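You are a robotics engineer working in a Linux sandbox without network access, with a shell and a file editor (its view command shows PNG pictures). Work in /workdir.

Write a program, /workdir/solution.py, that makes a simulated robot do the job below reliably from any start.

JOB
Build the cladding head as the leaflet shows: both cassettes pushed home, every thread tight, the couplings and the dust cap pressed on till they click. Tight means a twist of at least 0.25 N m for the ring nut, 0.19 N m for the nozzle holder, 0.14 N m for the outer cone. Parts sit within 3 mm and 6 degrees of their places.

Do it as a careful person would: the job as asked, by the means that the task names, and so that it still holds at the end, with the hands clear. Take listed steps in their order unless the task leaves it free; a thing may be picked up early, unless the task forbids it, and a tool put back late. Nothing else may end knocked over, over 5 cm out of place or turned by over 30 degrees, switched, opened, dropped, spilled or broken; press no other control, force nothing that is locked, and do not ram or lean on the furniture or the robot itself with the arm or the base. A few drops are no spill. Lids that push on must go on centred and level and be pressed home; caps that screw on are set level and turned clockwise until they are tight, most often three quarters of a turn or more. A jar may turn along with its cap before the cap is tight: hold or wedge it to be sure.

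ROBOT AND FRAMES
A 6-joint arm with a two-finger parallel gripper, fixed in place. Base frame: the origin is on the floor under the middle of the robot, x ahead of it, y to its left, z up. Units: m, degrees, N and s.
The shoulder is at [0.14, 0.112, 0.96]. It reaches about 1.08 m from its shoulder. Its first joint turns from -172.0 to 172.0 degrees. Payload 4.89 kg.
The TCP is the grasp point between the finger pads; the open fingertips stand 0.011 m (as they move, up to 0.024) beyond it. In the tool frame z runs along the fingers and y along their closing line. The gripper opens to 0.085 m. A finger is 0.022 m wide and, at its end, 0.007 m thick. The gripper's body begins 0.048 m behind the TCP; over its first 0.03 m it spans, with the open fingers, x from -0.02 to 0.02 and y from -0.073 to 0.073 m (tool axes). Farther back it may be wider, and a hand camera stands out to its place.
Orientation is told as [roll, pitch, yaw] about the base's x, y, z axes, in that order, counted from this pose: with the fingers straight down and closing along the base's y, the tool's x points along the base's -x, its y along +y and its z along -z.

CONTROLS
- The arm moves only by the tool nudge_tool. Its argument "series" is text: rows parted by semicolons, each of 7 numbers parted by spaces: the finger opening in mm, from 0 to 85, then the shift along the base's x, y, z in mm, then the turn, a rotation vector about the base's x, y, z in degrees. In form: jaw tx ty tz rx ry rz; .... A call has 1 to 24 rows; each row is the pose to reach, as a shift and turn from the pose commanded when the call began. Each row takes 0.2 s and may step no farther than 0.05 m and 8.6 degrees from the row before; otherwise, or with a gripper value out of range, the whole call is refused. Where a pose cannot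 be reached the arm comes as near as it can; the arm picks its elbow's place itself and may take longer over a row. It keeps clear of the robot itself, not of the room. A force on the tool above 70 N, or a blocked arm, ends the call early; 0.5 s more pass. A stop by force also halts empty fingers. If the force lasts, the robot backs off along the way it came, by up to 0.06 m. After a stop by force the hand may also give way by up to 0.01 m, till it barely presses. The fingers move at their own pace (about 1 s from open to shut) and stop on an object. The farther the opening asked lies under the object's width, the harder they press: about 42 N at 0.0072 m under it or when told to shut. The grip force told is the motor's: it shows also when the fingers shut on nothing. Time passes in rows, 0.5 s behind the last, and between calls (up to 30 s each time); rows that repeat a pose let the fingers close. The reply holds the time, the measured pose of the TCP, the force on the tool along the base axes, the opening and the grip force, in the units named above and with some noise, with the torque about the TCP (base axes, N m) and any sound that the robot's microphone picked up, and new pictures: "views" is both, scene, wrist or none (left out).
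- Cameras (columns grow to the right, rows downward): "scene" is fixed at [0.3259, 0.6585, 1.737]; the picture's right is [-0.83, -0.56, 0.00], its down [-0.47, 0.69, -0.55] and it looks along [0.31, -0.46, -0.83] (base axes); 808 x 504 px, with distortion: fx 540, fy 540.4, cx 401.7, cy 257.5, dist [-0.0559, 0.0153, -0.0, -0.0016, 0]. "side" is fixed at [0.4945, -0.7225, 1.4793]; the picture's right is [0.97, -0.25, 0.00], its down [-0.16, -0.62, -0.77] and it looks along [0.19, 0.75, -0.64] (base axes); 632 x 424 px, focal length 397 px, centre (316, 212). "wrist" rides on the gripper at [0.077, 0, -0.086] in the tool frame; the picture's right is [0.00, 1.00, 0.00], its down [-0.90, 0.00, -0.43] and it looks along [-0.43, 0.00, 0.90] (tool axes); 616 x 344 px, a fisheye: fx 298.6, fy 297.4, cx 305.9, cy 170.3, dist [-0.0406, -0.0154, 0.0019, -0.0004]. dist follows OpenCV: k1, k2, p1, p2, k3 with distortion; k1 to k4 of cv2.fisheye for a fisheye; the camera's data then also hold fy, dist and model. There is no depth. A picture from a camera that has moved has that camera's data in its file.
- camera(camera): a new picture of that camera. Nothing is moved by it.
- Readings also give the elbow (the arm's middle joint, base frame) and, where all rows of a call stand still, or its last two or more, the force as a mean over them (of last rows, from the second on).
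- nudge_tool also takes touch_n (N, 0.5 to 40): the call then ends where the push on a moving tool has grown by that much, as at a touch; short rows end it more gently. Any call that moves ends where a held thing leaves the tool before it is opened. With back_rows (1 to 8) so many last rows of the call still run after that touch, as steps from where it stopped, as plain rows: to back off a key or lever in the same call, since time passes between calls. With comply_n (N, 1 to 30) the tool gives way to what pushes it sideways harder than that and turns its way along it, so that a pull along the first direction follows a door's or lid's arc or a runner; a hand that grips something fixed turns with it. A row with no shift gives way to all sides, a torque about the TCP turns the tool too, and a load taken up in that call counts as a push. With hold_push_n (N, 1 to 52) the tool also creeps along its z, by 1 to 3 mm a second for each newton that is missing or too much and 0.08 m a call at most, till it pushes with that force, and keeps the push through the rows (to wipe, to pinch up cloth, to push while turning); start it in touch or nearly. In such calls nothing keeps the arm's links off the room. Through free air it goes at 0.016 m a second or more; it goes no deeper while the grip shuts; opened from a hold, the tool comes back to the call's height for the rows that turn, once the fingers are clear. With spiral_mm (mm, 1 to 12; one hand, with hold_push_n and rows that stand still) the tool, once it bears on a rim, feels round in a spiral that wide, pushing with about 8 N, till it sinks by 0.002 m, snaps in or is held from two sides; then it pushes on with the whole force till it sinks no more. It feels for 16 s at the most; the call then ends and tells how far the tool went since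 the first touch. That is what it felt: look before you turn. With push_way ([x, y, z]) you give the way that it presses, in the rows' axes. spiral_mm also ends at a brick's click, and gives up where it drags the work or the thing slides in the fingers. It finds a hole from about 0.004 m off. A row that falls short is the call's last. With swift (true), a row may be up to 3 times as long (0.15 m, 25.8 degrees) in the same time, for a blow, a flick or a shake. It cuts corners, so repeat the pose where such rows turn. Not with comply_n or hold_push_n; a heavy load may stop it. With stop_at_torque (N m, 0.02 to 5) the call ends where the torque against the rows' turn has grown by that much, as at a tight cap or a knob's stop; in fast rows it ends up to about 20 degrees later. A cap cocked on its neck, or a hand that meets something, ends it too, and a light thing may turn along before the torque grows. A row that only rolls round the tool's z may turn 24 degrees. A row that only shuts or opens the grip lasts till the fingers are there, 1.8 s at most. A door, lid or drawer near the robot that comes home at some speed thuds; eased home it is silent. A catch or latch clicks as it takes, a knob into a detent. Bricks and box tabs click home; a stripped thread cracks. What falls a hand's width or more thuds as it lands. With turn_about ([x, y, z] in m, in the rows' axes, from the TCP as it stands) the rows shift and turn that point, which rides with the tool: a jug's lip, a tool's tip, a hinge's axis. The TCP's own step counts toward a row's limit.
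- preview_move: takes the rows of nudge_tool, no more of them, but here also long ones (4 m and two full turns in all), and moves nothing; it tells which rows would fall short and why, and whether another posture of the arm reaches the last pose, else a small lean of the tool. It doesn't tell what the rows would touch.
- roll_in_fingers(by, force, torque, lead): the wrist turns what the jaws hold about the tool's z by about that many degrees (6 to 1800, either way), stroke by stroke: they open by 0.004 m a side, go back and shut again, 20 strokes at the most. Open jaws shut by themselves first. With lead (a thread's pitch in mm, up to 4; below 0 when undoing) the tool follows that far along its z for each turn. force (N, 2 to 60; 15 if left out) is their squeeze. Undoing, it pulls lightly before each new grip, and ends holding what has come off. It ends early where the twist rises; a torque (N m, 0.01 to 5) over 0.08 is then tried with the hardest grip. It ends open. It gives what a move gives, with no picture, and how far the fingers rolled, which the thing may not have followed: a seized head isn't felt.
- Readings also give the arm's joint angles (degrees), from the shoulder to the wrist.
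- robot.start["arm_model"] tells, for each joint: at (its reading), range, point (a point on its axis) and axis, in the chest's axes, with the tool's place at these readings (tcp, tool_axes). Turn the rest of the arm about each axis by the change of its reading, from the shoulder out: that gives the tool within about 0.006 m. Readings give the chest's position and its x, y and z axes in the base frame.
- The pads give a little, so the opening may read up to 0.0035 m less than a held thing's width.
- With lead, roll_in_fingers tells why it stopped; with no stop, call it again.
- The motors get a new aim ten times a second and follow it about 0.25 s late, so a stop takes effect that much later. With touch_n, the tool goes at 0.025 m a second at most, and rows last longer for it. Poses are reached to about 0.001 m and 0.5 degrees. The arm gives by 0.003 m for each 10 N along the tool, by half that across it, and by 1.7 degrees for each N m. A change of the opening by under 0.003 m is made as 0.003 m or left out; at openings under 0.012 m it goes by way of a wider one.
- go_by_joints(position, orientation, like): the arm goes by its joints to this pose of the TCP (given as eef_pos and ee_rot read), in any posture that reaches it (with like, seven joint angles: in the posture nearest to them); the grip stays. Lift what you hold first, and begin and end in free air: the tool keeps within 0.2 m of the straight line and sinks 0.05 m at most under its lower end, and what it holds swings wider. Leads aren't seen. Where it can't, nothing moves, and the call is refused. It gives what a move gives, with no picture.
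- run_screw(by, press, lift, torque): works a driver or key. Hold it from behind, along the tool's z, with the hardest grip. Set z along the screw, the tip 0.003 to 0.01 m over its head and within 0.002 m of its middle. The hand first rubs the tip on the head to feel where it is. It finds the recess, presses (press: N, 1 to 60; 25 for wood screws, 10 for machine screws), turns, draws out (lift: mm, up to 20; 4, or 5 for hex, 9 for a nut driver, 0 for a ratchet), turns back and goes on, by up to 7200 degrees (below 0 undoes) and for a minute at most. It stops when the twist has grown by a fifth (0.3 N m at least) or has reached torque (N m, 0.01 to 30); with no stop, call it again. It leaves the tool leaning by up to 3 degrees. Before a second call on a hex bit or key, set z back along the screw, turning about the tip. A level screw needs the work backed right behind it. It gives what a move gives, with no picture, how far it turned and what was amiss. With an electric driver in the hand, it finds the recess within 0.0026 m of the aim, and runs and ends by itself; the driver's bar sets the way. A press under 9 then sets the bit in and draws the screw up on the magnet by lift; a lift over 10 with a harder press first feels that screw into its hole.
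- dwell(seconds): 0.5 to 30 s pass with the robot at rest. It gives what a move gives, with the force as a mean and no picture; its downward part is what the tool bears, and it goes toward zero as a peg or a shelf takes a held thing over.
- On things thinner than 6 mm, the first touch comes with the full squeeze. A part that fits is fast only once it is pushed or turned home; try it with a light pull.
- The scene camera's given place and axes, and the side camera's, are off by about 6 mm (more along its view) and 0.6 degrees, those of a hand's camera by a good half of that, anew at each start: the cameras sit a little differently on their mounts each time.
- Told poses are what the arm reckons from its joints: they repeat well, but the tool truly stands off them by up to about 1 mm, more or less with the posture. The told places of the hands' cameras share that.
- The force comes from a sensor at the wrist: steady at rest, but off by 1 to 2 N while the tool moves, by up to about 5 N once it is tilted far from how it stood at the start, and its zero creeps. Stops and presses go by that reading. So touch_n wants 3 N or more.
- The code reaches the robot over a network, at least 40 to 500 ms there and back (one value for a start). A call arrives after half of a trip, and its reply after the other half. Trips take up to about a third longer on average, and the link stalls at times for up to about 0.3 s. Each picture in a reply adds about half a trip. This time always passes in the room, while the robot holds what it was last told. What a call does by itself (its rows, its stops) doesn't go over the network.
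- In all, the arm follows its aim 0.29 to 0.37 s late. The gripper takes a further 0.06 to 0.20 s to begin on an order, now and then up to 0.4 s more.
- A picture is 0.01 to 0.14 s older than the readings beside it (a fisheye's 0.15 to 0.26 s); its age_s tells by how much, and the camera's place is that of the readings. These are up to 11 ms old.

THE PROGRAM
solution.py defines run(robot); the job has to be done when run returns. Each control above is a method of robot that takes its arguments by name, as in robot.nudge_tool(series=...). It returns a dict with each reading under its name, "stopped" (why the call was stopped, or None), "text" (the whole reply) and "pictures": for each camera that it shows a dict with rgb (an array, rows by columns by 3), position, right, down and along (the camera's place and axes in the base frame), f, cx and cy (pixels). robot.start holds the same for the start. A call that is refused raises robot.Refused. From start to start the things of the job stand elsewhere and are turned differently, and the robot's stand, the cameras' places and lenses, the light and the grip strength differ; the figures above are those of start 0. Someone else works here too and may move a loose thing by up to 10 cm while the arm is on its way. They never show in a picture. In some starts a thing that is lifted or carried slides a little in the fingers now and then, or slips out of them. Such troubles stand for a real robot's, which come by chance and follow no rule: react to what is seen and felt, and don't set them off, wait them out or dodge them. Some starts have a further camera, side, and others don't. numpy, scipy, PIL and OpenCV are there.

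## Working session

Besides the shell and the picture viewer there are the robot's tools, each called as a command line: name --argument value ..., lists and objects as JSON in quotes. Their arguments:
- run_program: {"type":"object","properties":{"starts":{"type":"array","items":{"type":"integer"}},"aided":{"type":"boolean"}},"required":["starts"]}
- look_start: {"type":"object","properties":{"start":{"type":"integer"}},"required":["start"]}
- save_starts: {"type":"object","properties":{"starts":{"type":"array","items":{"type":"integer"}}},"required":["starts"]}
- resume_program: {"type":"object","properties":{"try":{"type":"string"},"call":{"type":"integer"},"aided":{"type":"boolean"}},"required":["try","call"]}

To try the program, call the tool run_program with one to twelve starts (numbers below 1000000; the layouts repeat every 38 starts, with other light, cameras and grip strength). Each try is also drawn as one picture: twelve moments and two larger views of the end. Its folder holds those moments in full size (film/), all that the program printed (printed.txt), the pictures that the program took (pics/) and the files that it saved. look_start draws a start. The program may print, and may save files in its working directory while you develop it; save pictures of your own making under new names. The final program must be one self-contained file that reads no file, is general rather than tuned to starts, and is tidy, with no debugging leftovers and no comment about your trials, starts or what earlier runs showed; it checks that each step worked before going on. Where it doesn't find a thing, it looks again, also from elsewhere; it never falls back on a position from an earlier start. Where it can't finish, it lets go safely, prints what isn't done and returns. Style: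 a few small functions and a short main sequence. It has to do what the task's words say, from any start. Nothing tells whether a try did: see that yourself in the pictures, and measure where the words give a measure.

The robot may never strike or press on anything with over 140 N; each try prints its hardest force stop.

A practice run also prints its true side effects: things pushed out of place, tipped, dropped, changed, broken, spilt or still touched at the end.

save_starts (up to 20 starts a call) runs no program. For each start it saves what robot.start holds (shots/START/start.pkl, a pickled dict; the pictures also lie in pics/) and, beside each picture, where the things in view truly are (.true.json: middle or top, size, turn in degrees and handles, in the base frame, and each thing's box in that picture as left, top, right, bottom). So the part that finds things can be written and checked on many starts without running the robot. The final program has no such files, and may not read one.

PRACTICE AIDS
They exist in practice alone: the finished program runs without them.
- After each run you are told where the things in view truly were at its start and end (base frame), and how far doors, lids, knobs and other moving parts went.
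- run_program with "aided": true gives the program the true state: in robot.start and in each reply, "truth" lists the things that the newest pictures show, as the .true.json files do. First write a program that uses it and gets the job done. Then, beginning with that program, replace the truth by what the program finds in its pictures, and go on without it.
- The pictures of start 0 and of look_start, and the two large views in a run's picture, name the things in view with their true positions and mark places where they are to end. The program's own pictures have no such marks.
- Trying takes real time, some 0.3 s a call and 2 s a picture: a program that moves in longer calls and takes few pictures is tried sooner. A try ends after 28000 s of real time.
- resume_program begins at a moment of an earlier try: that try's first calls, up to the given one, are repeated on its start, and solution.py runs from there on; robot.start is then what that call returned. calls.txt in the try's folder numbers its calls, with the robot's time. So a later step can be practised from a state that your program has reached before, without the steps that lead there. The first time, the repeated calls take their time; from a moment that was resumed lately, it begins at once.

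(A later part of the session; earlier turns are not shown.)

View /workdir/v/m0.png

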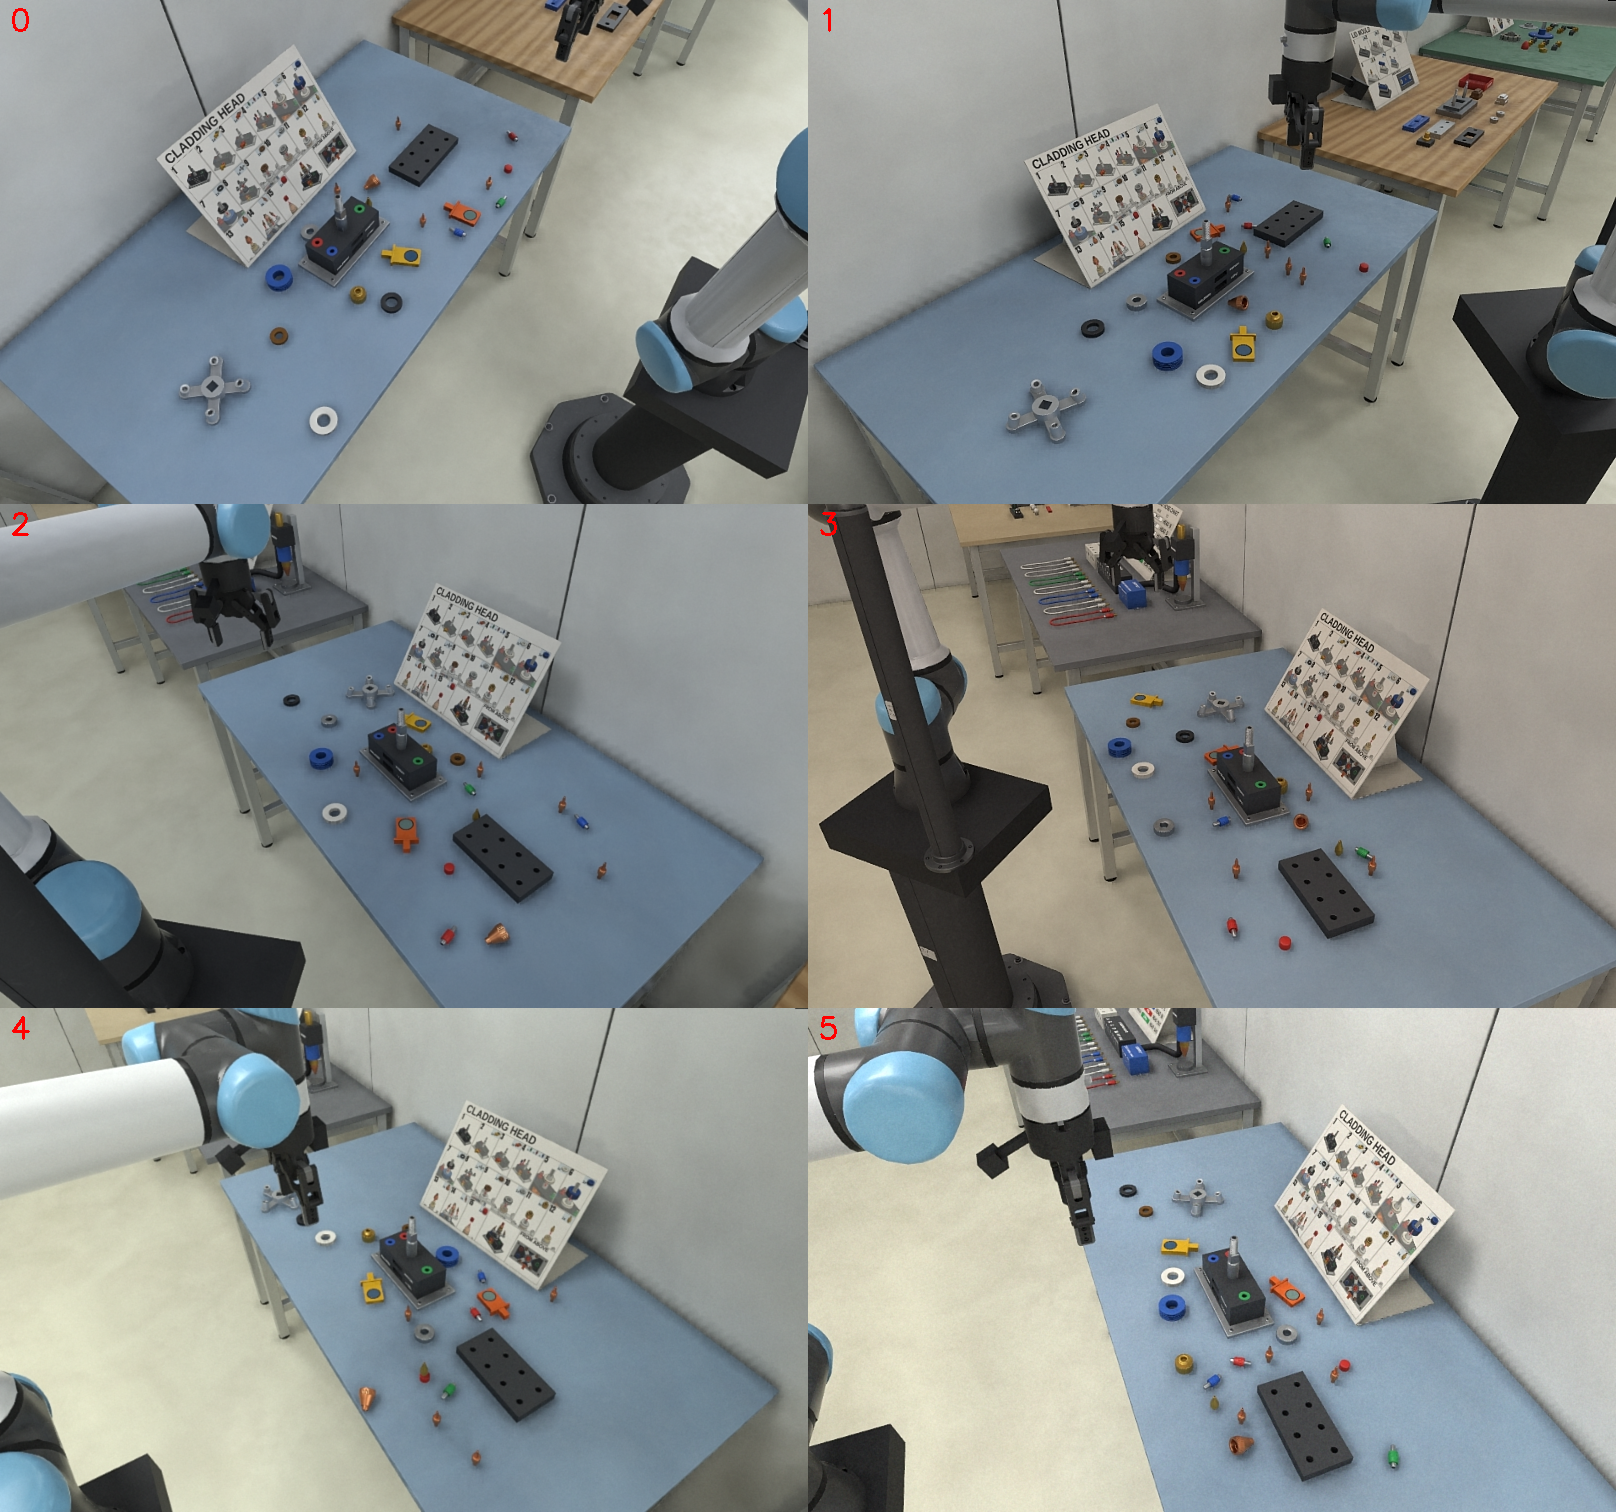

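View /workdir/v/m6.png

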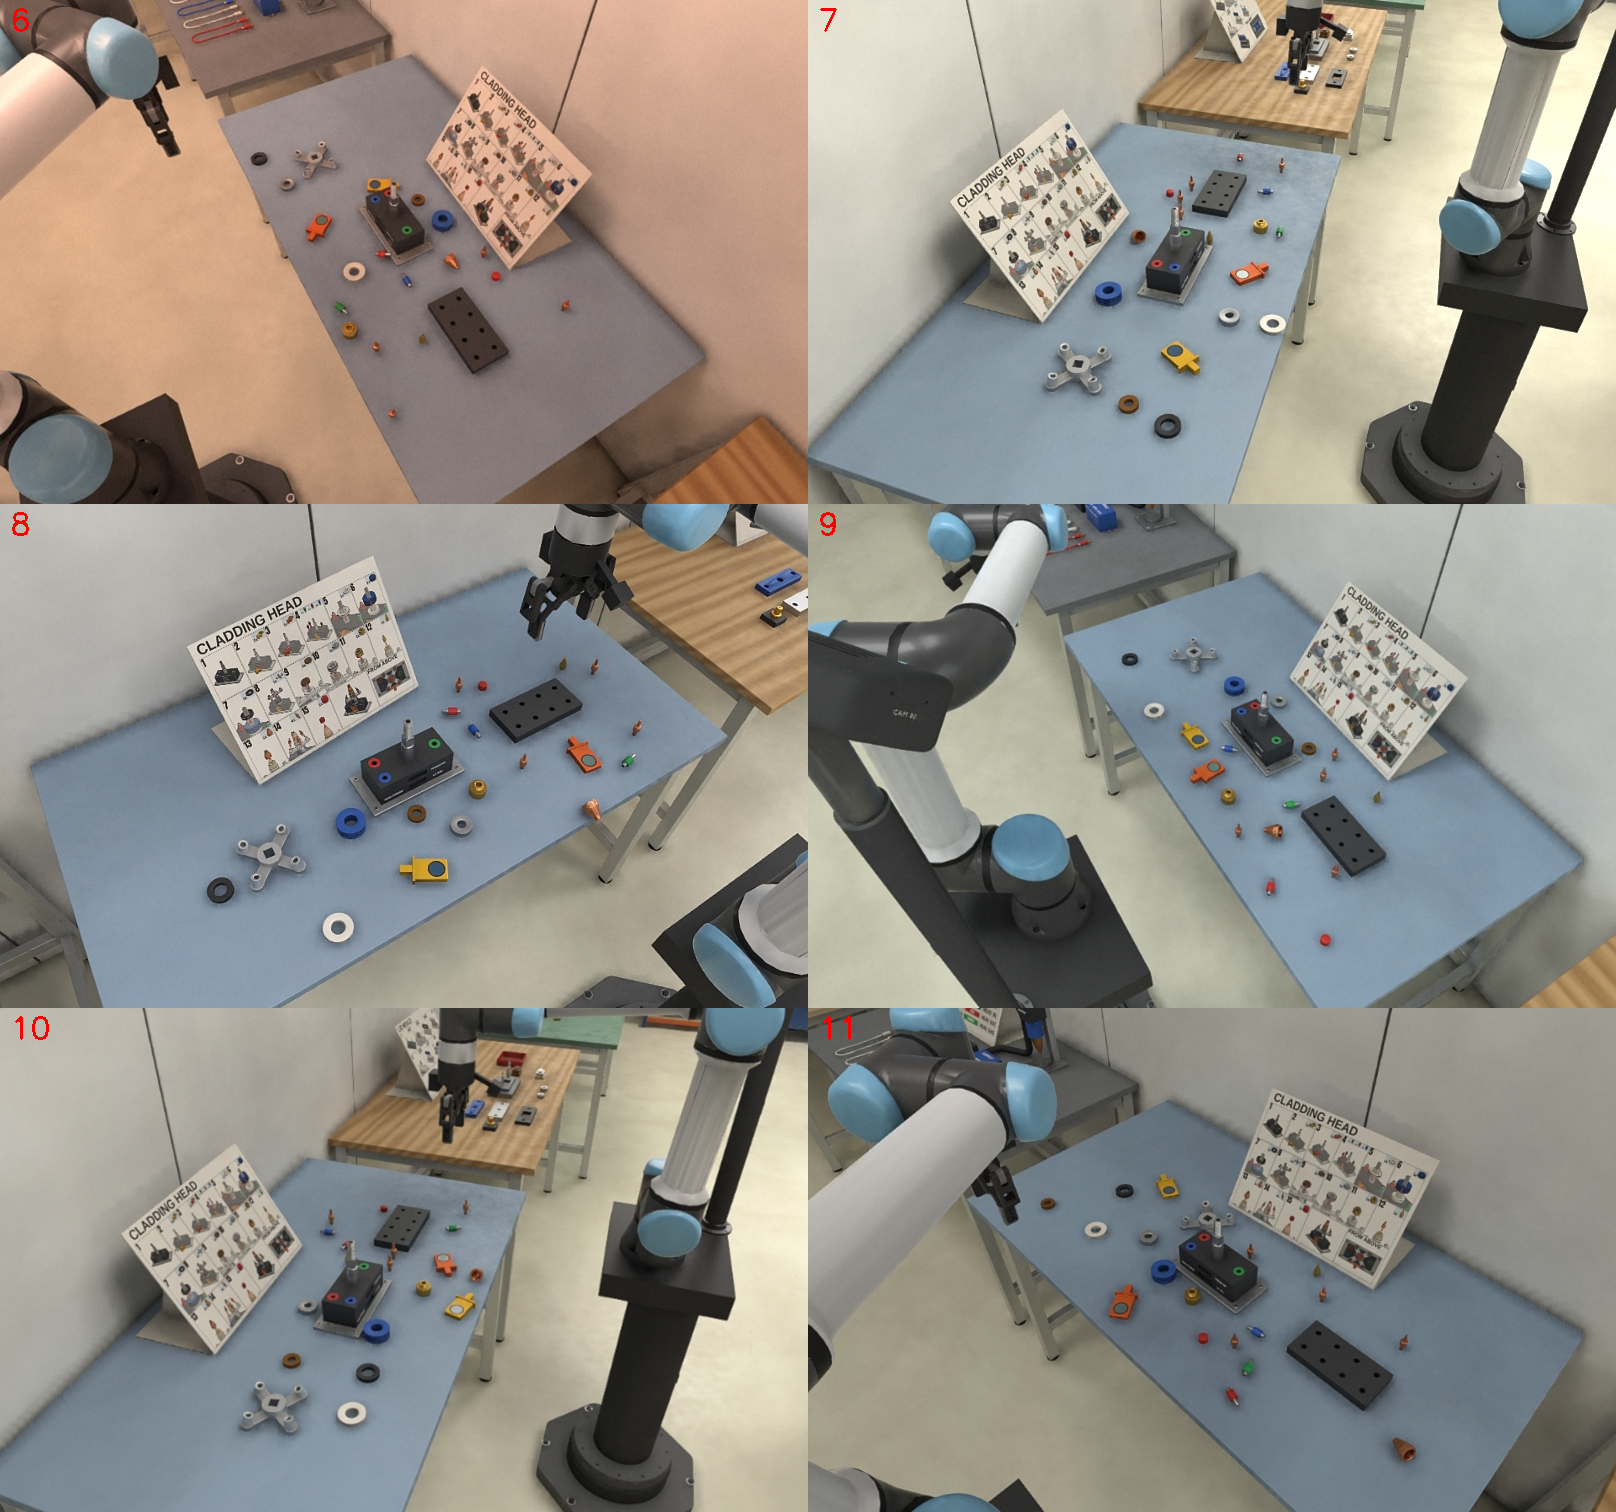

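```bash
cd /workdir; python3 -c "
import json,glob,collections,pickle,numpy as np
D=collections.defaultdict(list)
for s in range(38):
    names={}
    for c in ['scene','wrist','side']:
        try: t=json.load(open(f'shots/{s}/pics/000_{c}.true.json'))
        except Exception as e: print(s,c,'none'); continue
        for th in t['things']: names[(th['name'],tuple(th['centre']))]=th
    for th in names.values(): D[th['name']].append(th['centre']+[th['tilt'],th['foot_top_z'][0]]+th['size'])
    d=pickle.load(open(f'shots/{s}/start.pkl','rb'))
    w=d['pictures']['wrist']
    print(s,d['eef_pos'],d['ee_rot'],d['chest position'],round(w['f'],1),w['cx'],w['cy'],w['dist'],w['rgb'].shape,list(d['pictures']), th['foot_top_z'][0])
np.set_printoptions(precision=3,suppress=True,linewidth=150)
for k,v in D.items():
    v=np.array(v); print(k,len(v),v.min(0),v.max(0))
"
```

```text
0 [0.5334, -0.1734, 1.1978] [0.0, -0.1, 0.0] [0.0001, 0.0001, 0.96] 298.6 305.9 170.3 [-0.0406 -0.0154  0.0019 -0.0004] (344, 616, 3) ['scene', 'wrist', 'side'] 0.74
1 [0.515, -0.2195, 1.1224] [-0.1, 0.0, 0.0] [-0.0002, 0.0001, 0.9598] 298.6 305.9 170.3 [-0.0406 -0.0154  0.0019 -0.0004] (344, 616, 3) ['scene', 'wrist', 'side'] 0.74
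2 [0.5357, -0.0375, 1.1142] [0.0, 0.0, -0.1] [0.0, -0.0, 0.9601] 298.6 305.9 170.3 [-0.0406 -0.0154  0.0019 -0.0004] (344, 616, 3) ['scene', 'wrist', 'side'] 0.74
3 [0.3779, -0.3393, 1.1794] [0.0, 0.0, 0.0] [-0.0001, -0.0001, 0.9602] 298.6 305.9 170.3 [-0.0406 -0.0154  0.0019 -0.0004] (344, 616, 3) ['scene', 'wrist', 'side'] 0.74
4 [0.5098, 0.2083, 1.1072] [0.0, 0.0, 0.1] [0.0001, -0.0001, 0.96] 298.6 305.9 170.3 [-0.0406 -0.0154  0.0019 -0.0004] (344, 616, 3) ['scene', 'wrist', 'side'] 0.74
5 [0.5363, 0.0862, 1.1693] [-0.1, -0.1, 0.1] [-0.0002, -0.0, 0.9602] 298.6 305.9 170.3 [-0.0406 -0.0154  0.0019 -0.0004] (344, 616, 3) ['scene', 'wrist', 'side'] 0.74
6 [0.3801, 0.3689, 1.1812] [0.0, 0.0, 0.0] [0.0002, 0.0001, 0.96] 298.6 305.9 170.3 [-0.0406 -0.0154  0.0019 -0.0004] (344, 616, 3) ['scene', 'wrist', 'side'] 0.74
7 [0.5465, -0.1246, 1.1011] [0.0, -0.1, 0.0] [0.0, 0.0, 0.9602] 298.6 305.9 170.3 [-0.0406 -0.0154  0.0019 -0.0004] (344, 616, 3) ['scene', 'wrist', 'side'] 0.74
8 [0.5475, 0.1207, 1.1524] [0.0, 0.0, 0.1] [-0.0001, -0.0002, 0.96] 298.6 305.9 170.3 [-0.0406 -0.0154  0.0019 -0.0004] (344, 616, 3) ['scene', 'wrist', 'side'] 0.74
9 [0.2051, 0.4975, 1.1185] [0.0, 0.0, 0.0] [0.0, 0.0, 0.96] 298.6 305.9 170.3 [-0.0406 -0.0154  0.0019 -0.0004] (344, 616, 3) ['scene', 'wrist', 'side'] 0.74
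10 [0.5191, 0.1443, 1.097] [0.0, 0.0, 0.0] [0.0001, -0.0001, 0.96] 298.6 305.9 170.3 [-0.0406 -0.0154  0.0019 -0.0004] (344, 616, 3) ['scene', 'wrist', 'side'] 0.74
11 [0.35, 0.3552, 1.1148] [-0.1, 0.1, 0.1] [0.0, -0.0001, 0.9601] 298.6 305.9 170.3 [-0.0406 -0.0154  0.0019 -0.0004] (344, 616, 3) ['scene', 'wrist', 'side'] 0.74
12 [0.5782, 0.1767, 1.0895] [0.0, 0.0, 0.0] [-0.0, 0.0, 0.9601] 298.6 305.9 170.3 [-0.0406 -0.0154  0.0019 -0.0004] (344, 616, 3) ['scene', 'wrist', 'side'] 0.74
13 [0.4249, 0.3473, 1.1161] [0.0, 0.0, 0.0] [0.0, -0.0, 0.96] 298.6 305.9 170.3 [-0.0406 -0.0154  0.0019 -0.0004] (344, 616, 3) ['scene', 'wrist', 'side'] 0.74
14 [0.5601, 0.0158, 1.1887] [0.0, 0.1, 0.0] [-0.0001, -0.0001, 0.9599] 298.6 305.9 170.3 [-0.0406 -0.0154  0.0019 -0.0004] (344, 616, 3) ['scene', 'wrist', 'side'] 0.74
15 [0.3054, 0.3121, 1.1267] [0.0, 0.0, 0.0] [-0.0002, 0.0001, 0.9601] 298.6 305.9 170.3 [-0.0406 -0.0154  0.0019 -0.0004] (344, 616, 3) ['scene', 'wrist', 'side'] 0.74
16 [0.2409, 0.5066, 1.1636] [0.0, 0.0, 0.0] [-0.0002, 0.0, 0.9601] 298.6 305.9 170.3 [-0.0406 -0.0154  0.0019 -0.0004] (344, 616, 3) ['scene', 'wrist', 'side'] 0.74
17 [0.2244, 0.5138, 1.1686] [0.0, 0.0, 0.0] [-0.0, -0.0001, 0.96] 298.6 305.9 170.3 [-0.0406 -0.0154  0.0019 -0.0004] (344, 616, 3) ['scene', 'wrist', 'side'] 0.74
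18 [0.6076, 0.0957, 1.1505] [0.0, 0.0, 0.0] [0.0002, 0.0001, 0.9601] 298.6 305.9 170.3 [-0.0406 -0.0154  0.0019 -0.0004] (344, 616, 3) ['scene', 'wrist', 'side'] 0.74
19 [0.4814, -0.1389, 1.199] [0.0, 0.0, 0.1] [0.0001, 0.0, 0.9599] 298.6 305.9 170.3 [-0.0406 -0.0154  0.0019 -0.0004] (344, 616, 3) ['scene', 'wrist', 'side'] 0.74
20 [0.4696, 0.097, 1.1159] [0.0, 0.0, 0.0] [-0.0001, 0.0, 0.9601] 298.6 305.9 170.3 [-0.0406 -0.0154  0.0019 -0.0004] (344, 616, 3) ['scene', 'wrist', 'side'] 0.74
21 [0.5505, -0.1064, 1.0915] [0.0, -0.1, 0.0] [0.0002, -0.0, 0.9601] 298.6 305.9 170.3 [-0.0406 -0.0154  0.0019 -0.0004] (344, 616, 3) ['scene', 'wrist', 'side'] 0.74
22 [0.2375, 0.4241, 1.1787] [0.0, 0.0, 0.0] [0.0, 0.0001, 0.9599] 298.6 305.9 170.3 [-0.0406 -0.0154  0.0019 -0.0004] (344, 616, 3) ['scene', 'wrist', 'side'] 0.74
23 [0.5543, -0.0826, 1.1937] [0.0, -0.1, 0.0] [-0.0, 0.0, 0.96] 298.6 305.9 170.3 [-0.0406 -0.0154  0.0019 -0.0004] (344, 616, 3) ['scene', 'wrist', 'side'] 0.74
24 [0.6131, -0.0849, 1.1242] [0.0, 0.0, 0.0] [-0.0, -0.0003, 0.9599] 298.6 305.9 170.3 [-0.0406 -0.0154  0.0019 -0.0004] (344, 616, 3) ['scene', 'wrist', 'side'] 0.74
25 [0.229, 0.4851, 1.1688] [0.0, 0.0, 0.0] [-0.0, -0.0001, 0.9601] 298.6 305.9 170.3 [-0.0406 -0.0154  0.0019 -0.0004] (344, 616, 3) ['scene', 'wrist', 'side'] 0.74
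26 [0.569, 0.0966, 1.1172] [0.1, -0.1, 0.0] [0.0001, -0.0001, 0.96] 298.6 305.9 170.3 [-0.0406 -0.0154  0.0019 -0.0004] (344, 616, 3) ['scene', 'wrist', 'side'] 0.74
27 [0.4361, 0.1857, 1.197] [0.0, 0.0, 0.0] [-0.0, -0.0002, 0.96] 298.6 305.9 170.3 [-0.0406 -0.0154  0.0019 -0.0004] (344, 616, 3) ['scene', 'wrist', 'side'] 0.74
28 [0.2466, 0.3806, 1.1005] [0.0, 0.0, 0.0] [-0.0, -0.0001, 0.96] 298.6 305.9 170.3 [-0.0406 -0.0154  0.0019 -0.0004] (344, 616, 3) ['scene', 'wrist', 'side'] 0.74
29 [0.5733, 0.0096, 1.0898] [0.1, 0.0, 0.0] [-0.0001, -0.0, 0.96] 298.6 305.9 170.3 [-0.0406 -0.0154  0.0019 -0.0004] (344, 616, 3) ['scene', 'wrist', 'side'] 0.74
30 [0.5704, -0.2103, 1.1113] [0.1, 0.1, 0.1] [-0.0002, -0.0001, 0.9599] 298.6 305.9 170.3 [-0.0406 -0.0154  0.0019 -0.0004] (344, 616, 3) ['scene', 'wrist', 'side'] 0.74
31 [0.2739, 0.3513, 1.1546] [0.0, 0.0, 0.0] [-0.0001, -0.0, 0.9601] 298.6 305.9 170.3 [-0.0406 -0.0154  0.0019 -0.0004] (344, 616, 3) ['scene', 'wrist', 'side'] 0.74
32 [0.2875, -0.326, 1.1136] [0.1, 0.0, 0.0] [0.0, -0.0001, 0.96] 298.6 305.9 170.3 [-0.0406 -0.0154  0.0019 -0.0004] (344, 616, 3) ['scene', 'wrist', 'side'] 0.74
33 [0.3488, 0.3345, 1.1738] [0.0, 0.0, 0.0] [-0.0001, 0.0001, 0.96] 298.6 305.9 170.3 [-0.0406 -0.0154  0.0019 -0.0004] (344, 616, 3) ['scene', 'wrist', 'side'] 0.74
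34 [0.55, -0.1488, 1.1995] [-0.1, 0.0, 0.0] [0.0001, 0.0001, 0.96] 298.6 305.9 170.3 [-0.0406 -0.0154  0.0019 -0.0004] (344, 616, 3) ['scene', 'wrist', 'side'] 0.74
35 [0.4966, 0.2715, 1.1361] [0.0, -0.1, 0.1] [-0.0001, -0.0, 0.9599] 298.6 305.9 170.3 [-0.0406 -0.0154  0.0019 -0.0004] (344, 616, 3) ['scene', 'wrist', 'side'] 0.74
36 [0.3549, 0.3999, 1.121] [0.0, 0.0, 0.0] [0.0001, 0.0001, 0.9601] 298.6 305.9 170.3 [-0.0406 -0.0154  0.0019 -0.0004] (344, 616, 3) ['scene', 'wrist', 'side'] 0.74
37 [0.4019, 0.2262, 1.1463] [0.0, 0.0, 0.0] [-0.0001, 0.0001, 0.9599] 298.6 305.9 170.3 [-0.0406 -0.0154  0.0019 -0.0004] (344, 616, 3) ['scene', 'wrist', 'side'] 0.74
lens cassette 38 [ 0.447 -0.305  0.747  0.     0.74   0.05   0.086  0.015] [0.936 0.621 0.747 0.    0.74  0.05  0.086 0.015]
window cassette 38 [ 0.45  -0.59   0.747  0.     0.74   0.05   0.086  0.015] [0.937 0.396 0.747 0.    0.74  0.05  0.086 0.015]
insulator ring 38 [ 0.355 -0.336  0.745  0.     0.74   0.052  0.052  0.01 ] [0.932 0.781 0.745 0.    0.74  0.052 0.052 0.01 ]
cooling jacket 38 [ 0.41  -0.244  0.751  0.     0.74   0.056  0.056  0.022] [0.927 0.783 0.751 0.    0.74  0.056 0.056 0.022]
spacer ring 38 [ 0.413 -0.364  0.745  0.     0.74   0.046  0.046  0.01 ] [0.892 0.816 0.745 0.    0.74  0.046 0.046 0.01 ]
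jet carrier 38 [ 0.325 -0.396  0.755  0.     0.74   0.104  0.104  0.03 ] [0.956 0.823 0.755 0.    0.74  0.104 0.104 0.03 ]
gas diffuser 38 [ 0.533 -0.487  0.745  0.     0.74   0.036  0.036  0.01 ] [0.945 0.725 0.745 0.    0.74  0.036 0.036 0.01 ]
inner cone 38 [ 0.253 -0.816  0.747  0.     0.733  0.016  0.016  0.036] [  0.927   0.229   0.772 106.      0.754   0.016   0.016   0.036]
powder jet 152 [ 0.118 -0.886  0.747  0.     0.737  0.014  0.014  0.047] [ 0.998  0.342  0.769 90.     0.746  0.014  0.014  0.047]
blue coupling 38 [ 0.25  -0.756  0.748 90.     0.74   0.016  0.016  0.041] [ 0.947  0.297  0.748 90.     0.74   0.016  0.016  0.041]
red coupling 38 [-0.004 -0.694  0.748 90.     0.737  0.016  0.016  0.041] [  0.972   0.255   0.75  102.      0.74    0.016   0.016   0.041]
green coupling 38 [ 0.266 -0.864  0.748 90.     0.737  0.016  0.016  0.041] [  1.061   0.363   0.75  102.      0.74    0.016   0.016   0.041]
ring nut 38 [ 0.189 -0.47   0.747  0.     0.74   0.042  0.042  0.014] [0.951 0.6   0.747 0.    0.74  0.042 0.042 0.014]
```

```bash
cd /workdir; python3 -c "
import json,glob,collections,pickle,numpy as np
for s in range(38):
    t=json.load(open(f'shots/{s}/pics/000_scene.true.json'))
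    names={}
    for c in ['scene','wrist','side']:
        t=json.load(open(f'shots/{s}/pics/000_{c}.true.json'))
        for th in t['things']: names[(th['name'],tuple(th['centre']))]=th
    for th in names.values():
        n=th['name']
        norm=90 if 'coupl' in n else 0
        if th['tilt']!=norm or th['foot_top_z'][0]!=0.74: print(s,n,th['centre'],th['tilt'],th['yaw'],th['foot_top_z'])
"
```

```text
4 inner cone [0.64, 0.046, 0.772] 0 -24.0 [0.754, 0.79]
6 red coupling [0.71, 0.239, 0.75] 102 143.0 [0.738, 0.763]
14 powder jet [0.837, -0.001, 0.769] 0 35.0 [0.746, 0.793]
15 inner cone [0.466, -0.147, 0.747] 106 -135.0 [0.733, 0.761]
18 red coupling [0.681, -0.021, 0.748] 90 -43.0 [0.737, 0.759]
19 green coupling [0.851, 0.242, 0.748] 90 -28.0 [0.737, 0.759]
22 powder jet [0.734, -0.104, 0.747] 90 101.0 [0.737, 0.757]
24 powder jet [0.698, -0.149, 0.747] 90 -91.0 [0.737, 0.757]
28 inner cone [0.822, 0.051, 0.747] 106 -57.0 [0.733, 0.761]
30 powder jet [0.857, -0.198, 0.747] 90 139.0 [0.737, 0.757]
36 powder jet [0.807, -0.067, 0.747] 90 -87.0 [0.739, 0.755]
36 green coupling [0.79, 0.151, 0.75] 102 -40.0 [0.738, 0.762]
```

View /workdir/v/m12.png

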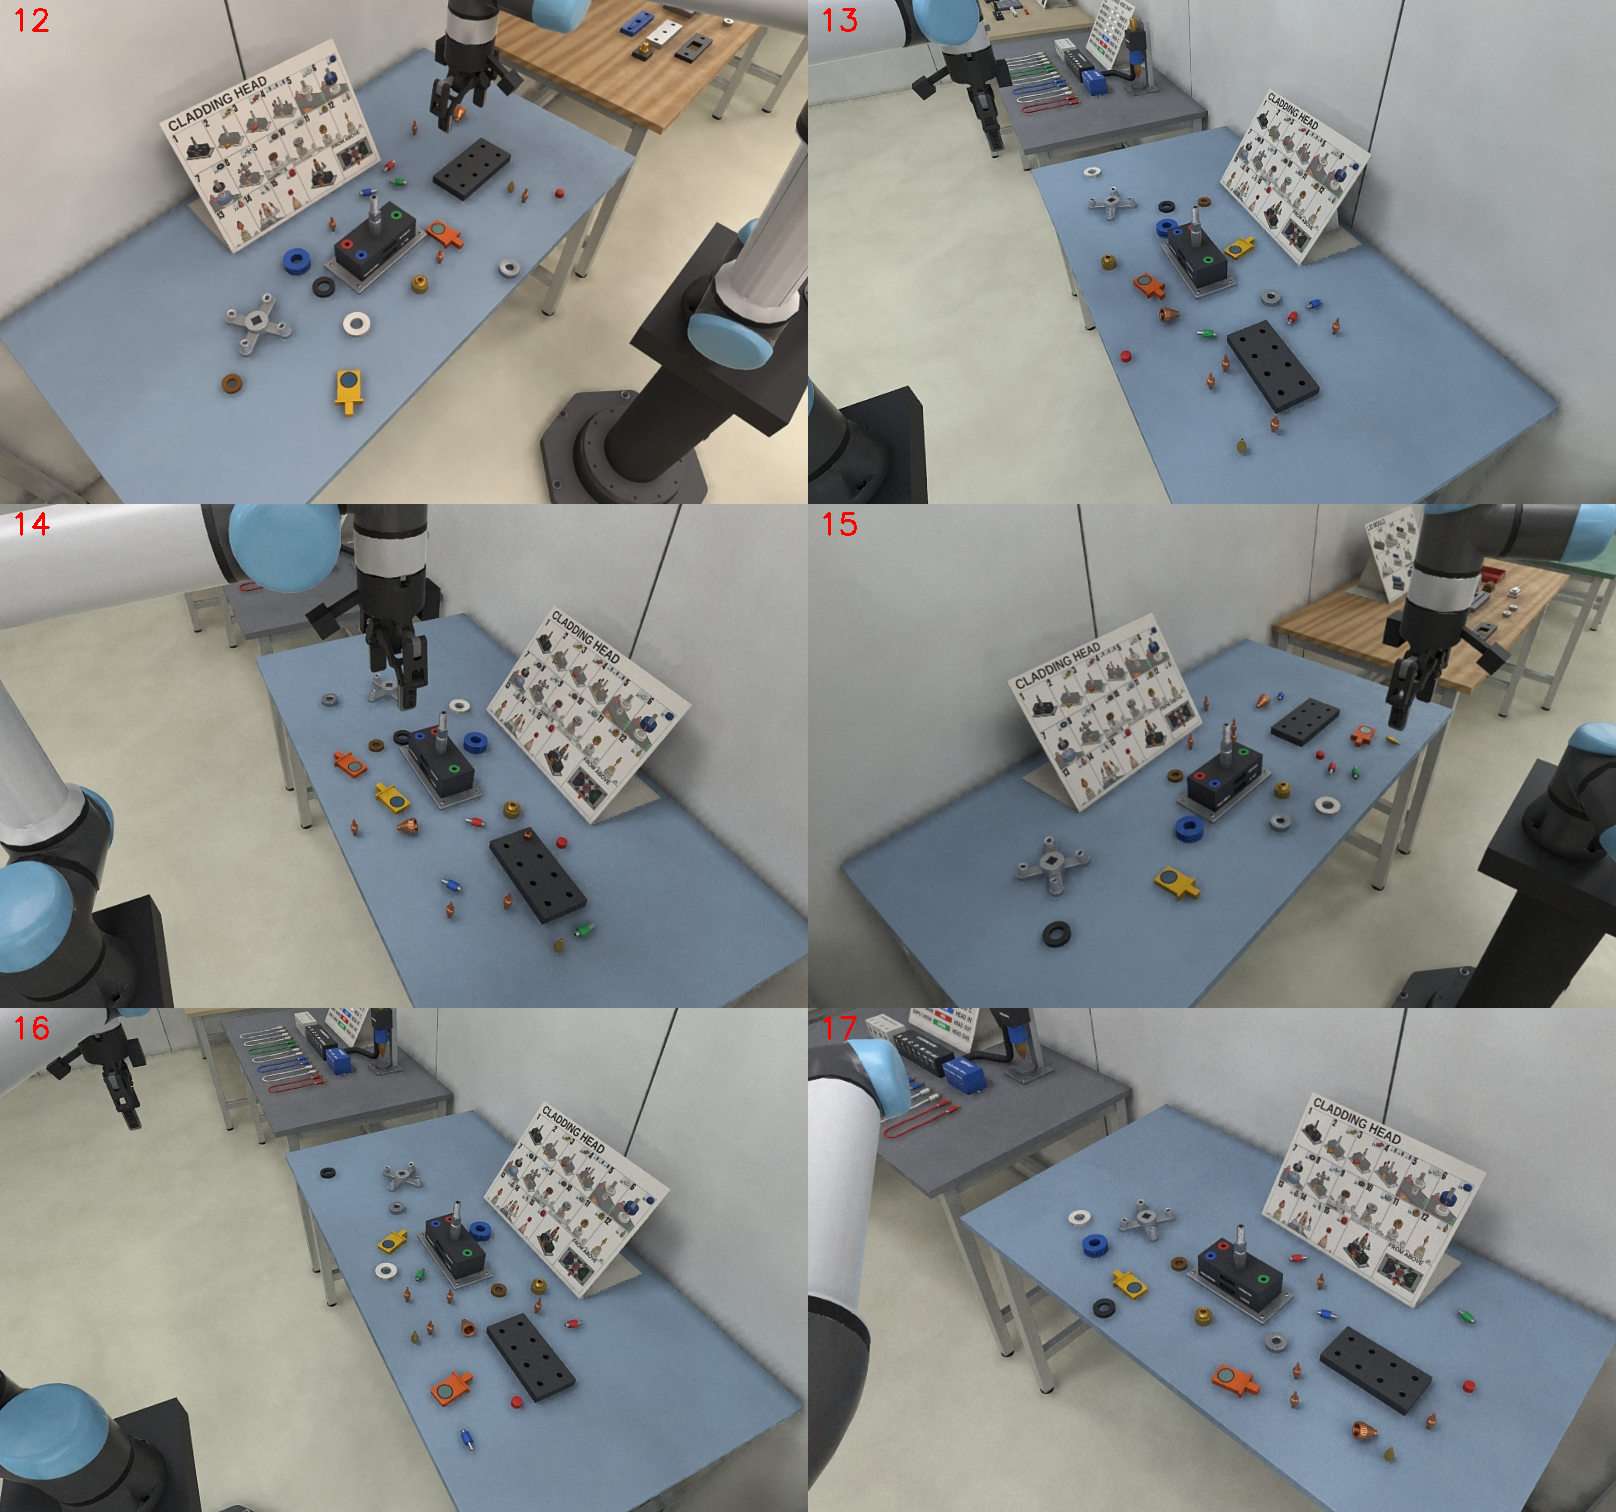

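look_start --start 8

```text
clock: 0.0
eef_pos: [0.5475, 0.1207, 1.1524]
ee_rot: [0.0, 0.0, 0.1]
wrist_force: [0.0, 0.0, 0.0]
wrist_torque: [0.0, 0.0, 0.0]
finger_gap: 0.0852
finger_force: 0.1
joint angles: [-1.6, -1.1, 0.0, 89.7, 88.7, 90.0, -1.6]
elbow: [0.0522, 0.0071, 1.3849]
chest position: [-0.0001, -0.0002, 0.96]
chest axes: [[1.0, 0.0004, 0.0], [-0.0004, 1.0, 0.0], [0.0, 0.0, 1.0]]
pictures: runs/003_start8/pics/000_scene.png, runs/003_start8/pics/000_wrist.png, runs/003_start8/pics/000_side.png
```

```bash
mkdir -p /workdir/dev; cd /workdir/dev; cat > base0.py <<'EOF'
import numpy as np, cv2, time, pickle
from scipy.spatial.transform import Rotation as Rot
R0 = np.diag([-1., 1., -1.])
def unit(v):
    v=np.asarray(v,float); return v/np.linalg.norm(v,axis=-1,keepdims=True)
def rot_of(rpy): return Rot.from_euler('xyz', rpy, degrees=True).as_matrix() @ R0
def rpy_of(R): return Rot.from_matrix(R @ R0).as_euler('xyz', degrees=True)
def rv(v): return Rot.from_rotvec(np.asarray(v,float), degrees=True).as_matrix()
def tool(yaw, lean=0.):
    return rv([0,0,yaw]) @ rv([0,-lean,0]) @ R0
class Cam:
    def __init__(s, p):
        s.rgb=p.get('rgb'); s.t=np.array(p['position'],float)
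        s.R=np.array([p['right'],p['down'],p['along']],float).T
        u,_,vt=np.linalg.svd(s.R); s.R=u@vt
        s.fx=p['f']; s.fy=p.get('fy',p['f']); s.cx=p['cx']; s.cy=p['cy']
        s.model=p.get('model'); s.dist=np.array(p.get('dist',[0,0,0,0,0]),float)
        s.K=np.array([[s.fx,0,s.cx],[0,s.fy,s.cy],[0,0,1]])
    def project(s,P):
        P=np.asarray(P,float); q=(P-s.t)@s.R
        x,y,z=q[...,0],q[...,1],q[...,2]
        if s.model=='fisheye':
            r=np.hypot(x,y)+1e-12; th=np.arctan2(r,z); k=s.dist; t2=th*th
            d=th*(1+t2*(k[0]+t2*(k[1]+t2*(k[2]+t2*k[3]))))/r
            a,b=x*d,y*d
        else:
            x,y=x/z,y/z; k1,k2,p1,p2,k3=s.dist; r2=x*x+y*y; g=1+r2*(k1+r2*(k2+r2*k3))
            a=x*g+2*p1*x*y+p2*(r2+2*x*x); b=y*g+p1*(r2+2*y*y)+2*p2*x*y
        return np.stack([s.fx*a+s.cx,s.fy*b+s.cy],-1)
    def ray(s,uv):
        uv=np.asarray(uv,float); sh=uv.shape[:-1]; u=uv.reshape(-1,1,2)
        if s.model=='fisheye':
            a=(u[:,0,0]-s.cx)/s.fx; b=(u[:,0,1]-s.cy)/s.fy; d=np.hypot(a,b)+1e-12; th=d.copy(); k=s.dist
            for _ in range(8):
                t2=th*th; th=d/(1+t2*(k[0]+t2*(k[1]+t2*(k[2]+t2*k[3]))))
            q=np.stack([a/d*np.sin(th),b/d*np.sin(th),np.cos(th)],-1)
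        else:
            n=cv2.undistortPoints(u,s.K,s.dist)[:,0]; q=unit(np.c_[n,np.ones(len(n))])
        return (q@s.R.T).reshape(sh+(3,))
    def on_plane(s,uv,z):
        d=s.ray(uv); return s.t+d*((z-s.t[2])/d[...,2])[...,None]
def triang(cams,uvs):
    A=np.zeros((3,3)); b=np.zeros(3)
    for c,uv in zip(cams,uvs):
        d=c.ray(uv); M=np.eye(3)-np.outer(d,d); A+=M; b+=M@c.t
    return np.linalg.solve(A,b)
class Arm:
    def __init__(s,robot):
        s.robot=robot; s.take(robot.start); s.p=s.pos.copy(); s.R=s.rot.copy(); s.jaw=85; s.log=[]
    def take(s,r):
        s.r=r; s.pos=np.array(r['eef_pos']); s.rot=rot_of(r['ee_rot']); return r
    def move(s,p=None,R=None,jaw=None,step=0.04,turn=8.,hold=0,**kw):
        p=s.p if p is None else np.array(p,float); R=s.R if R is None else R
        if jaw is not None: s.jaw=jaw
        d=p-s.p; w=Rot.from_matrix(R@s.R.T).as_rotvec(degrees=True)
        n=max(1,int(np.ceil(max(np.linalg.norm(d)/step,np.linalg.norm(w)/turn))))
        fr=[(i+1)/n for i in range(n)]+[1.]*hold; f0=0
        for i in range(0,len(fr),24):
            rows=['%.1f '%s.jaw+' '.join('%.3f'%v for v in np.r_[d*(f-f0)*1000,w*(f-f0)]) for f in fr[i:i+24]]
            f0=fr[i:i+24][-1]
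            r=s.take(s.robot.nudge_tool(series='; '.join(rows),views='none',**kw))
            if r['stopped']:
                print('stopped',r['stopped']); s.p=s.pos.copy(); s.R=s.rot.copy(); return r
        s.p=p.copy(); s.R=R.copy()
        return r
    def shot(s,cam='wrist',tag=''):
        r=s.robot.camera(camera=cam); pic=r['pictures'][cam]
        s.log.append(dict(tag=tag,cam=cam,pic=pic,r={k:v for k,v in s.r.items() if k!='pictures'},rr={k:v for k,v in r.items() if k!='pictures'}))
        return Cam(pic)
    def save(s): pickle.dump(s.log,open('log.pkl','wb'))
CAMP=np.array([0.077,0,-0.086]); CAMA=np.array([-0.434,0,0.901])
def look_pose(target,yaw,elev,dist):
    "tool pose so that the camera looks at target, heading yaw, elev degrees below level"
    R=tool(yaw,90-25.7-elev)
    c=np.array(target)-dist*(R@CAMA)
    return c-R@CAMP,R
EOF
python3 -c "
from base0 import *
d=pickle.load(open('../shots/0/start.pkl','rb'))
sc,sd,w=[Cam(d['pictures'][k]) for k in ('scene','side','wrist')]
np.set_printoptions(precision=3,suppress=True)
for n,a,b in [('TL',(157,158),(425,88)),('TR',(294,45),(521,160)),('BR',(356,151),(438,254)),('BL',(248,267),(378,160)),('post',(338,196),(354,165))]:
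    print(n,triang([sc,sd],[a,b]))
for uv in [(299,265),(334,286),(389,222)]: print(sc.on_plane(uv,0.746))
for uv in [(358,295),(372,183),(508,169),(423,155)]: print(sc.on_plane(uv,0.75))
print(look_pose([1,0,0.9],0,30,0.3))
"
```

```text
TL [1.106 0.328 1.002]
TR [ 1.133 -0.093  0.993]
BR [ 0.981 -0.096  0.735]
BL [0.966 0.327 0.76 ]
post [0.828 0.144 0.888]
[0.867 0.259 0.746]
[0.771 0.258 0.746]
[0.772 0.052 0.746]
[0.714 0.248 0.75 ]
[ 0.871 -0.019  0.75 ]
[ 0.62  -0.245  0.75 ]
[ 0.819 -0.166  0.75 ]
(array([0.852, 0.   , 1.022]), array([[-0.826,  0.   ,  0.564],
       [ 0.   ,  1.   ,  0.   ],
       [-0.564,  0.   , -0.826]]))
```

```bash
cd /workdir; cat dev/base0.py > solution.py; cat >> solution.py <<'EOF'
def run(robot):
    a=Arm(robot)
    c=np.array([1.047,0.116,0.872]); up=np.array([0.5,0,0.866])
    a.move([0.8,0.116,1.1],tool(0,20))
    for v in (0.08,0.0,-0.075):
        for u in (0.13,0,-0.13):
            p,R=look_pose(c+up*v+[0,u,0],0,35,0.165); a.move(p,R,hold=1); a.shot()
        a.move(a.p+[-0.03,0,0.05])
    a.move([0.7,0.15,1.05],tool(0))
    for tgt,yaw,el,d in [([0.82,0.155,0.80],0,20,0.22),([0.82,0.155,0.80],0,45,0.25),([0.82,0.155,0.80],0,89,0.3),([0.82,0.155,0.80],60,35,0.25),([0.82,0.155,0.80],-60,35,0.25)]:
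        p,R=look_pose(tgt,yaw,el,d); a.move(p,R,hold=1); r=a.r; a.shot(); print(r['text'])
    a.save()
EOF
```

```text
(no output)
```

run_program --starts '[0]' --aided true

```text
start 0: the program ran to its end; ended at 58 s after 33 calls; force stops 0; side effects: none; picture: runs/004_start0/film.png
truly, at the start (base frame, m): lens cassette middle [0.7, 0.108, 0.747], turned 117.0 degrees; window cassette middle [0.652, -0.073, 0.747], turned 95.0 degrees; insulator ring middle [0.611, 0.493, 0.745], turned 137.0 degrees; cooling jacket middle [0.884, 0.306, 0.751], turned 43.0 degrees; spacer ring middle [0.65, 0.216, 0.745], turned -90.0 degrees; jet carrier middle [0.822, 0.566, 0.755], turned 86.0 degrees; gas diffuser middle [0.795, 0.409, 0.745], turned -98.0 degrees; inner cone middle [0.844, 0.032, 0.758], turned 54.0 degrees; powder jet middle [0.927, 0.046, 0.764], turned -91.0 degrees; powder jet middle [0.937, -0.225, 0.764], turned -65.0 degrees; powder jet middle [0.707, 0.008, 0.764], turned 55.0 degrees; powder jet middle [0.638, -0.178, 0.764], turned -5.0 degrees; blue coupling middle [0.63, -0.019, 0.748], turned 6.0 degrees; red coupling middle [0.672, -0.369, 0.748], turned -24.0 degrees; green coupling middle [0.588, -0.155, 0.748], turned -94.0 degrees; ring nut middle [0.908, 0.173, 0.747], turned -82.0 degrees
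truly, at the end (base frame, m): lens cassette middle [0.7, 0.108, 0.747], turned 117.0 degrees; window cassette middle [0.652, -0.073, 0.747], turned 95.0 degrees; insulator ring middle [0.611, 0.493, 0.745], turned 137.0 degrees; cooling jacket middle [0.884, 0.306, 0.751], turned 43.0 degrees; spacer ring middle [0.65, 0.216, 0.745], turned -90.0 degrees; jet carrier middle [0.822, 0.566, 0.755], turned 86.0 degrees; gas diffuser middle [0.795, 0.409, 0.745], turned -98.0 degrees; inner cone middle [0.844, 0.032, 0.758], turned 54.0 degrees; powder jet middle [0.927, 0.046, 0.764], turned -91.0 degrees; powder jet middle [0.937, -0.225, 0.764], turned -65.0 degrees; powder jet middle [0.707, 0.008, 0.764], turned 55.0 degrees; powder jet middle [0.638, -0.178, 0.764], turned -5.0 degrees; blue coupling middle [0.63, -0.019, 0.748], turned 6.0 degrees; red coupling middle [0.672, -0.369, 0.748], turned -24.0 degrees; green coupling middle [0.588, -0.155, 0.748], turned -94.0 degrees; ring nut middle [0.908, 0.173, 0.747], turned -82.0 degrees
clock: 42.1
eef_pos: [0.699, 0.1399, 0.878]
ee_rot: [0.1, -43.4, -0.3]
wrist_force: [-1.1, 0.6, 0.5]
wrist_torque: [-0.11, -0.14, -0.1]
finger_gap: 0.0852
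finger_force: 0.1
joint angles: [0.8, 29.9, 0.0, 121.1, 194.4, 90.6, 0.8]
elbow: [0.272, 0.01, 1.3282]
joints allow a turn about the tool's z of: [170.0, -170.0]
chest position: [0.0001, 0.0001, 0.96]
chest axes: [[1.0, 0.0, 0.0], [0.0, 1.0, 0.0], [0.0, 0.0, 1.0]]
clock: 44.9
eef_pos: [0.7142, 0.1407, 0.9317]
ee_rot: [-0.2, -18.7, -0.2]
wrist_force: [-0.8, -0.2, 0.3]
wrist_torque: [0.01, -0.13, 0.01]
finger_gap: 0.0852
finger_force: 0.0
joint angles: [0.7, 22.4, 0.0, 102.4, 143.5, 90.5, 0.9]
elbow: [0.2219, 0.009, 1.353]
joints allow a turn about the tool's z of: [170.0, -170.0]
chest position: [0.0001, 0.0001, 0.96]
chest axes: [[1.0, 0.0, 0.0], [0.0, 1.0, 0.0], [0.0, 0.0, 1.0]]
clock: 48.0
eef_pos: [0.8133, 0.14, 0.9968]
ee_rot: [0.0, 22.9, -0.2]
wrist_force: [0.3, -1.3, 0.6]
wrist_torque: [0.2, 0.09, -0.07]
finger_gap: 0.0852
finger_force: 0.0
joint angles: [0.4, 63.1, 0.0, 11.3, 51.4, 89.7, 0.6]
elbow: [0.4388, 0.0091, 1.153]
out of reach, approached as far as the arm can: row 6 (row 6: the arm is stretched; short by 0.007 m and 2.0 degrees)
joints allow a turn about the tool's z of: [170.0, -170.0]
chest position: [-0.0, 0.0001, 0.96]
chest axes: [[1.0, 0.0, 0.0001], [0.0, 1.0, 0.0], [-0.0001, 0.0, 1.0]]
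clock: 52.0
eef_pos: [0.7373, 0.0573, 0.9136]
ee_rot: [-0.1, -30.6, 60.1]
wrist_force: [-0.4, 0.9, 0.6]
wrist_torque: [-0.22, -0.05, -0.09]
finger_gap: 0.0852
finger_force: 0.1
joint angles: [-17.1, 26.2, 0.0, 100.2, 134.0, 60.2, -75.1]
elbow: [0.242, -0.0491, 1.3411]
joints allow a turn about the tool's z of: [250.0, -100.0]
chest position: [0.0001, 0.0001, 0.96]
chest axes: [[1.0, -0.0001, 0.0], [0.0001, 1.0, 0.0], [0.0, 0.0, 1.0]]
clock: 56.9
eef_pos: [0.7367, 0.2232, 0.9131]
ee_rot: [0.3, -31.0, -60.1]
wrist_force: [-0.3, -0.4, 0.3]
wrist_torque: [0.09, -0.04, 0.04]
finger_gap: 0.0852
finger_force: 0.0
joint angles: [17.2, 35.6, 0.0, 84.9, 128.3, 120.1, 75.2]
elbow: [0.2939, 0.08, 1.3059]
joints allow a turn about the tool's z of: [100.0, -250.0]
chest position: [0.0001, 0.0001, 0.96]
chest axes: [[1.0, 0.0001, 0.0], [-0.0001, 1.0, 0.0], [0.0, 0.0, 1.0]]
```

```bash
cd /workdir; ls -R runs/004_start0 | head -80; cat runs/004_start0/calls.txt | head
```

```text
runs/004_start0:
calls.txt
film
film.png
log.pkl
pics
printed.txt
solution.py

runs/004_start0/film:
00_0s.png
01_6s.png
02_12s.png
03_17s.png
04_22s.png
05_27s.png
06_34s.png
07_40s.png
08_45s.png
09_52s.png
10_57s.png
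11_58s.png

runs/004_start0/pics:
000_scene.json
000_scene.png
000_side.json
000_side.png
000_wrist.json
000_wrist.png
004_wrist.json
004_wrist.png
006_wrist.json
006_wrist.png
009_wrist.json
009_wrist.png
013_wrist.json
013_wrist.png
015_wrist.json
015_wrist.png
018_wrist.json
018_wrist.png
022_wrist.json
022_wrist.png
024_wrist.json
024_wrist.png
027_wrist.json
027_wrist.png
032_wrist.json
032_wrist.png
035_wrist.json
035_wrist.png
037_wrist.json
037_wrist.png
040_wrist.json
040_wrist.png
042_wrist.json
042_wrist.png
1 3.0 s nudge_tool
2 5.8 s nudge_tool
3 6.2 s camera
4 8.6 s nudge_tool
5 9.1 s camera
6 11.6 s nudge_tool
7 12.0 s camera
8 13.9 s nudge_tool
9 16.7 s nudge_tool
10 17.2 s camera
```

```bash
cd /workdir/dev; cat > /tmp/l.py <<'EOF'
import sys; sys.path.insert(0,'/workdir/dev')
from base0 import *
L=pickle.load(open('/workdir/runs/004_start0/log.pkl','rb'))
c=np.array([1.047,0.116,0.872]); up=np.array([0.5,0,0.866])
k=0;ims=[]
for v in (0.08,0.0,-0.075):
  row=[]
  for u in (0.13,0,-0.13):
    cam=Cam(L[k]['pic']); k+=1
    gu,gv=np.meshgrid(np.linspace(0.105,-0.105,800),np.linspace(0.085,-0.06,552))
    P=c+up*(v+gv[...,None])+np.array([0,1,0])*(u+gu[...,None])
    uv=cam.project(P).astype(np.float32)
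    im=cv2.remap(cam.rgb[...,::-1].copy(),uv[...,0],uv[...,1],cv2.INTER_CUBIC)
    row.append(im)
  ims.append(row)
for i,r in enumerate(ims): cv2.imwrite(f'/workdir/v/leaf{i}.png',np.vstack([np.hstack(r[:2]),np.hstack([r[2],r[2]*0])]))
EOF
python3 /tmp/l.py
```

```text
(no output)
```

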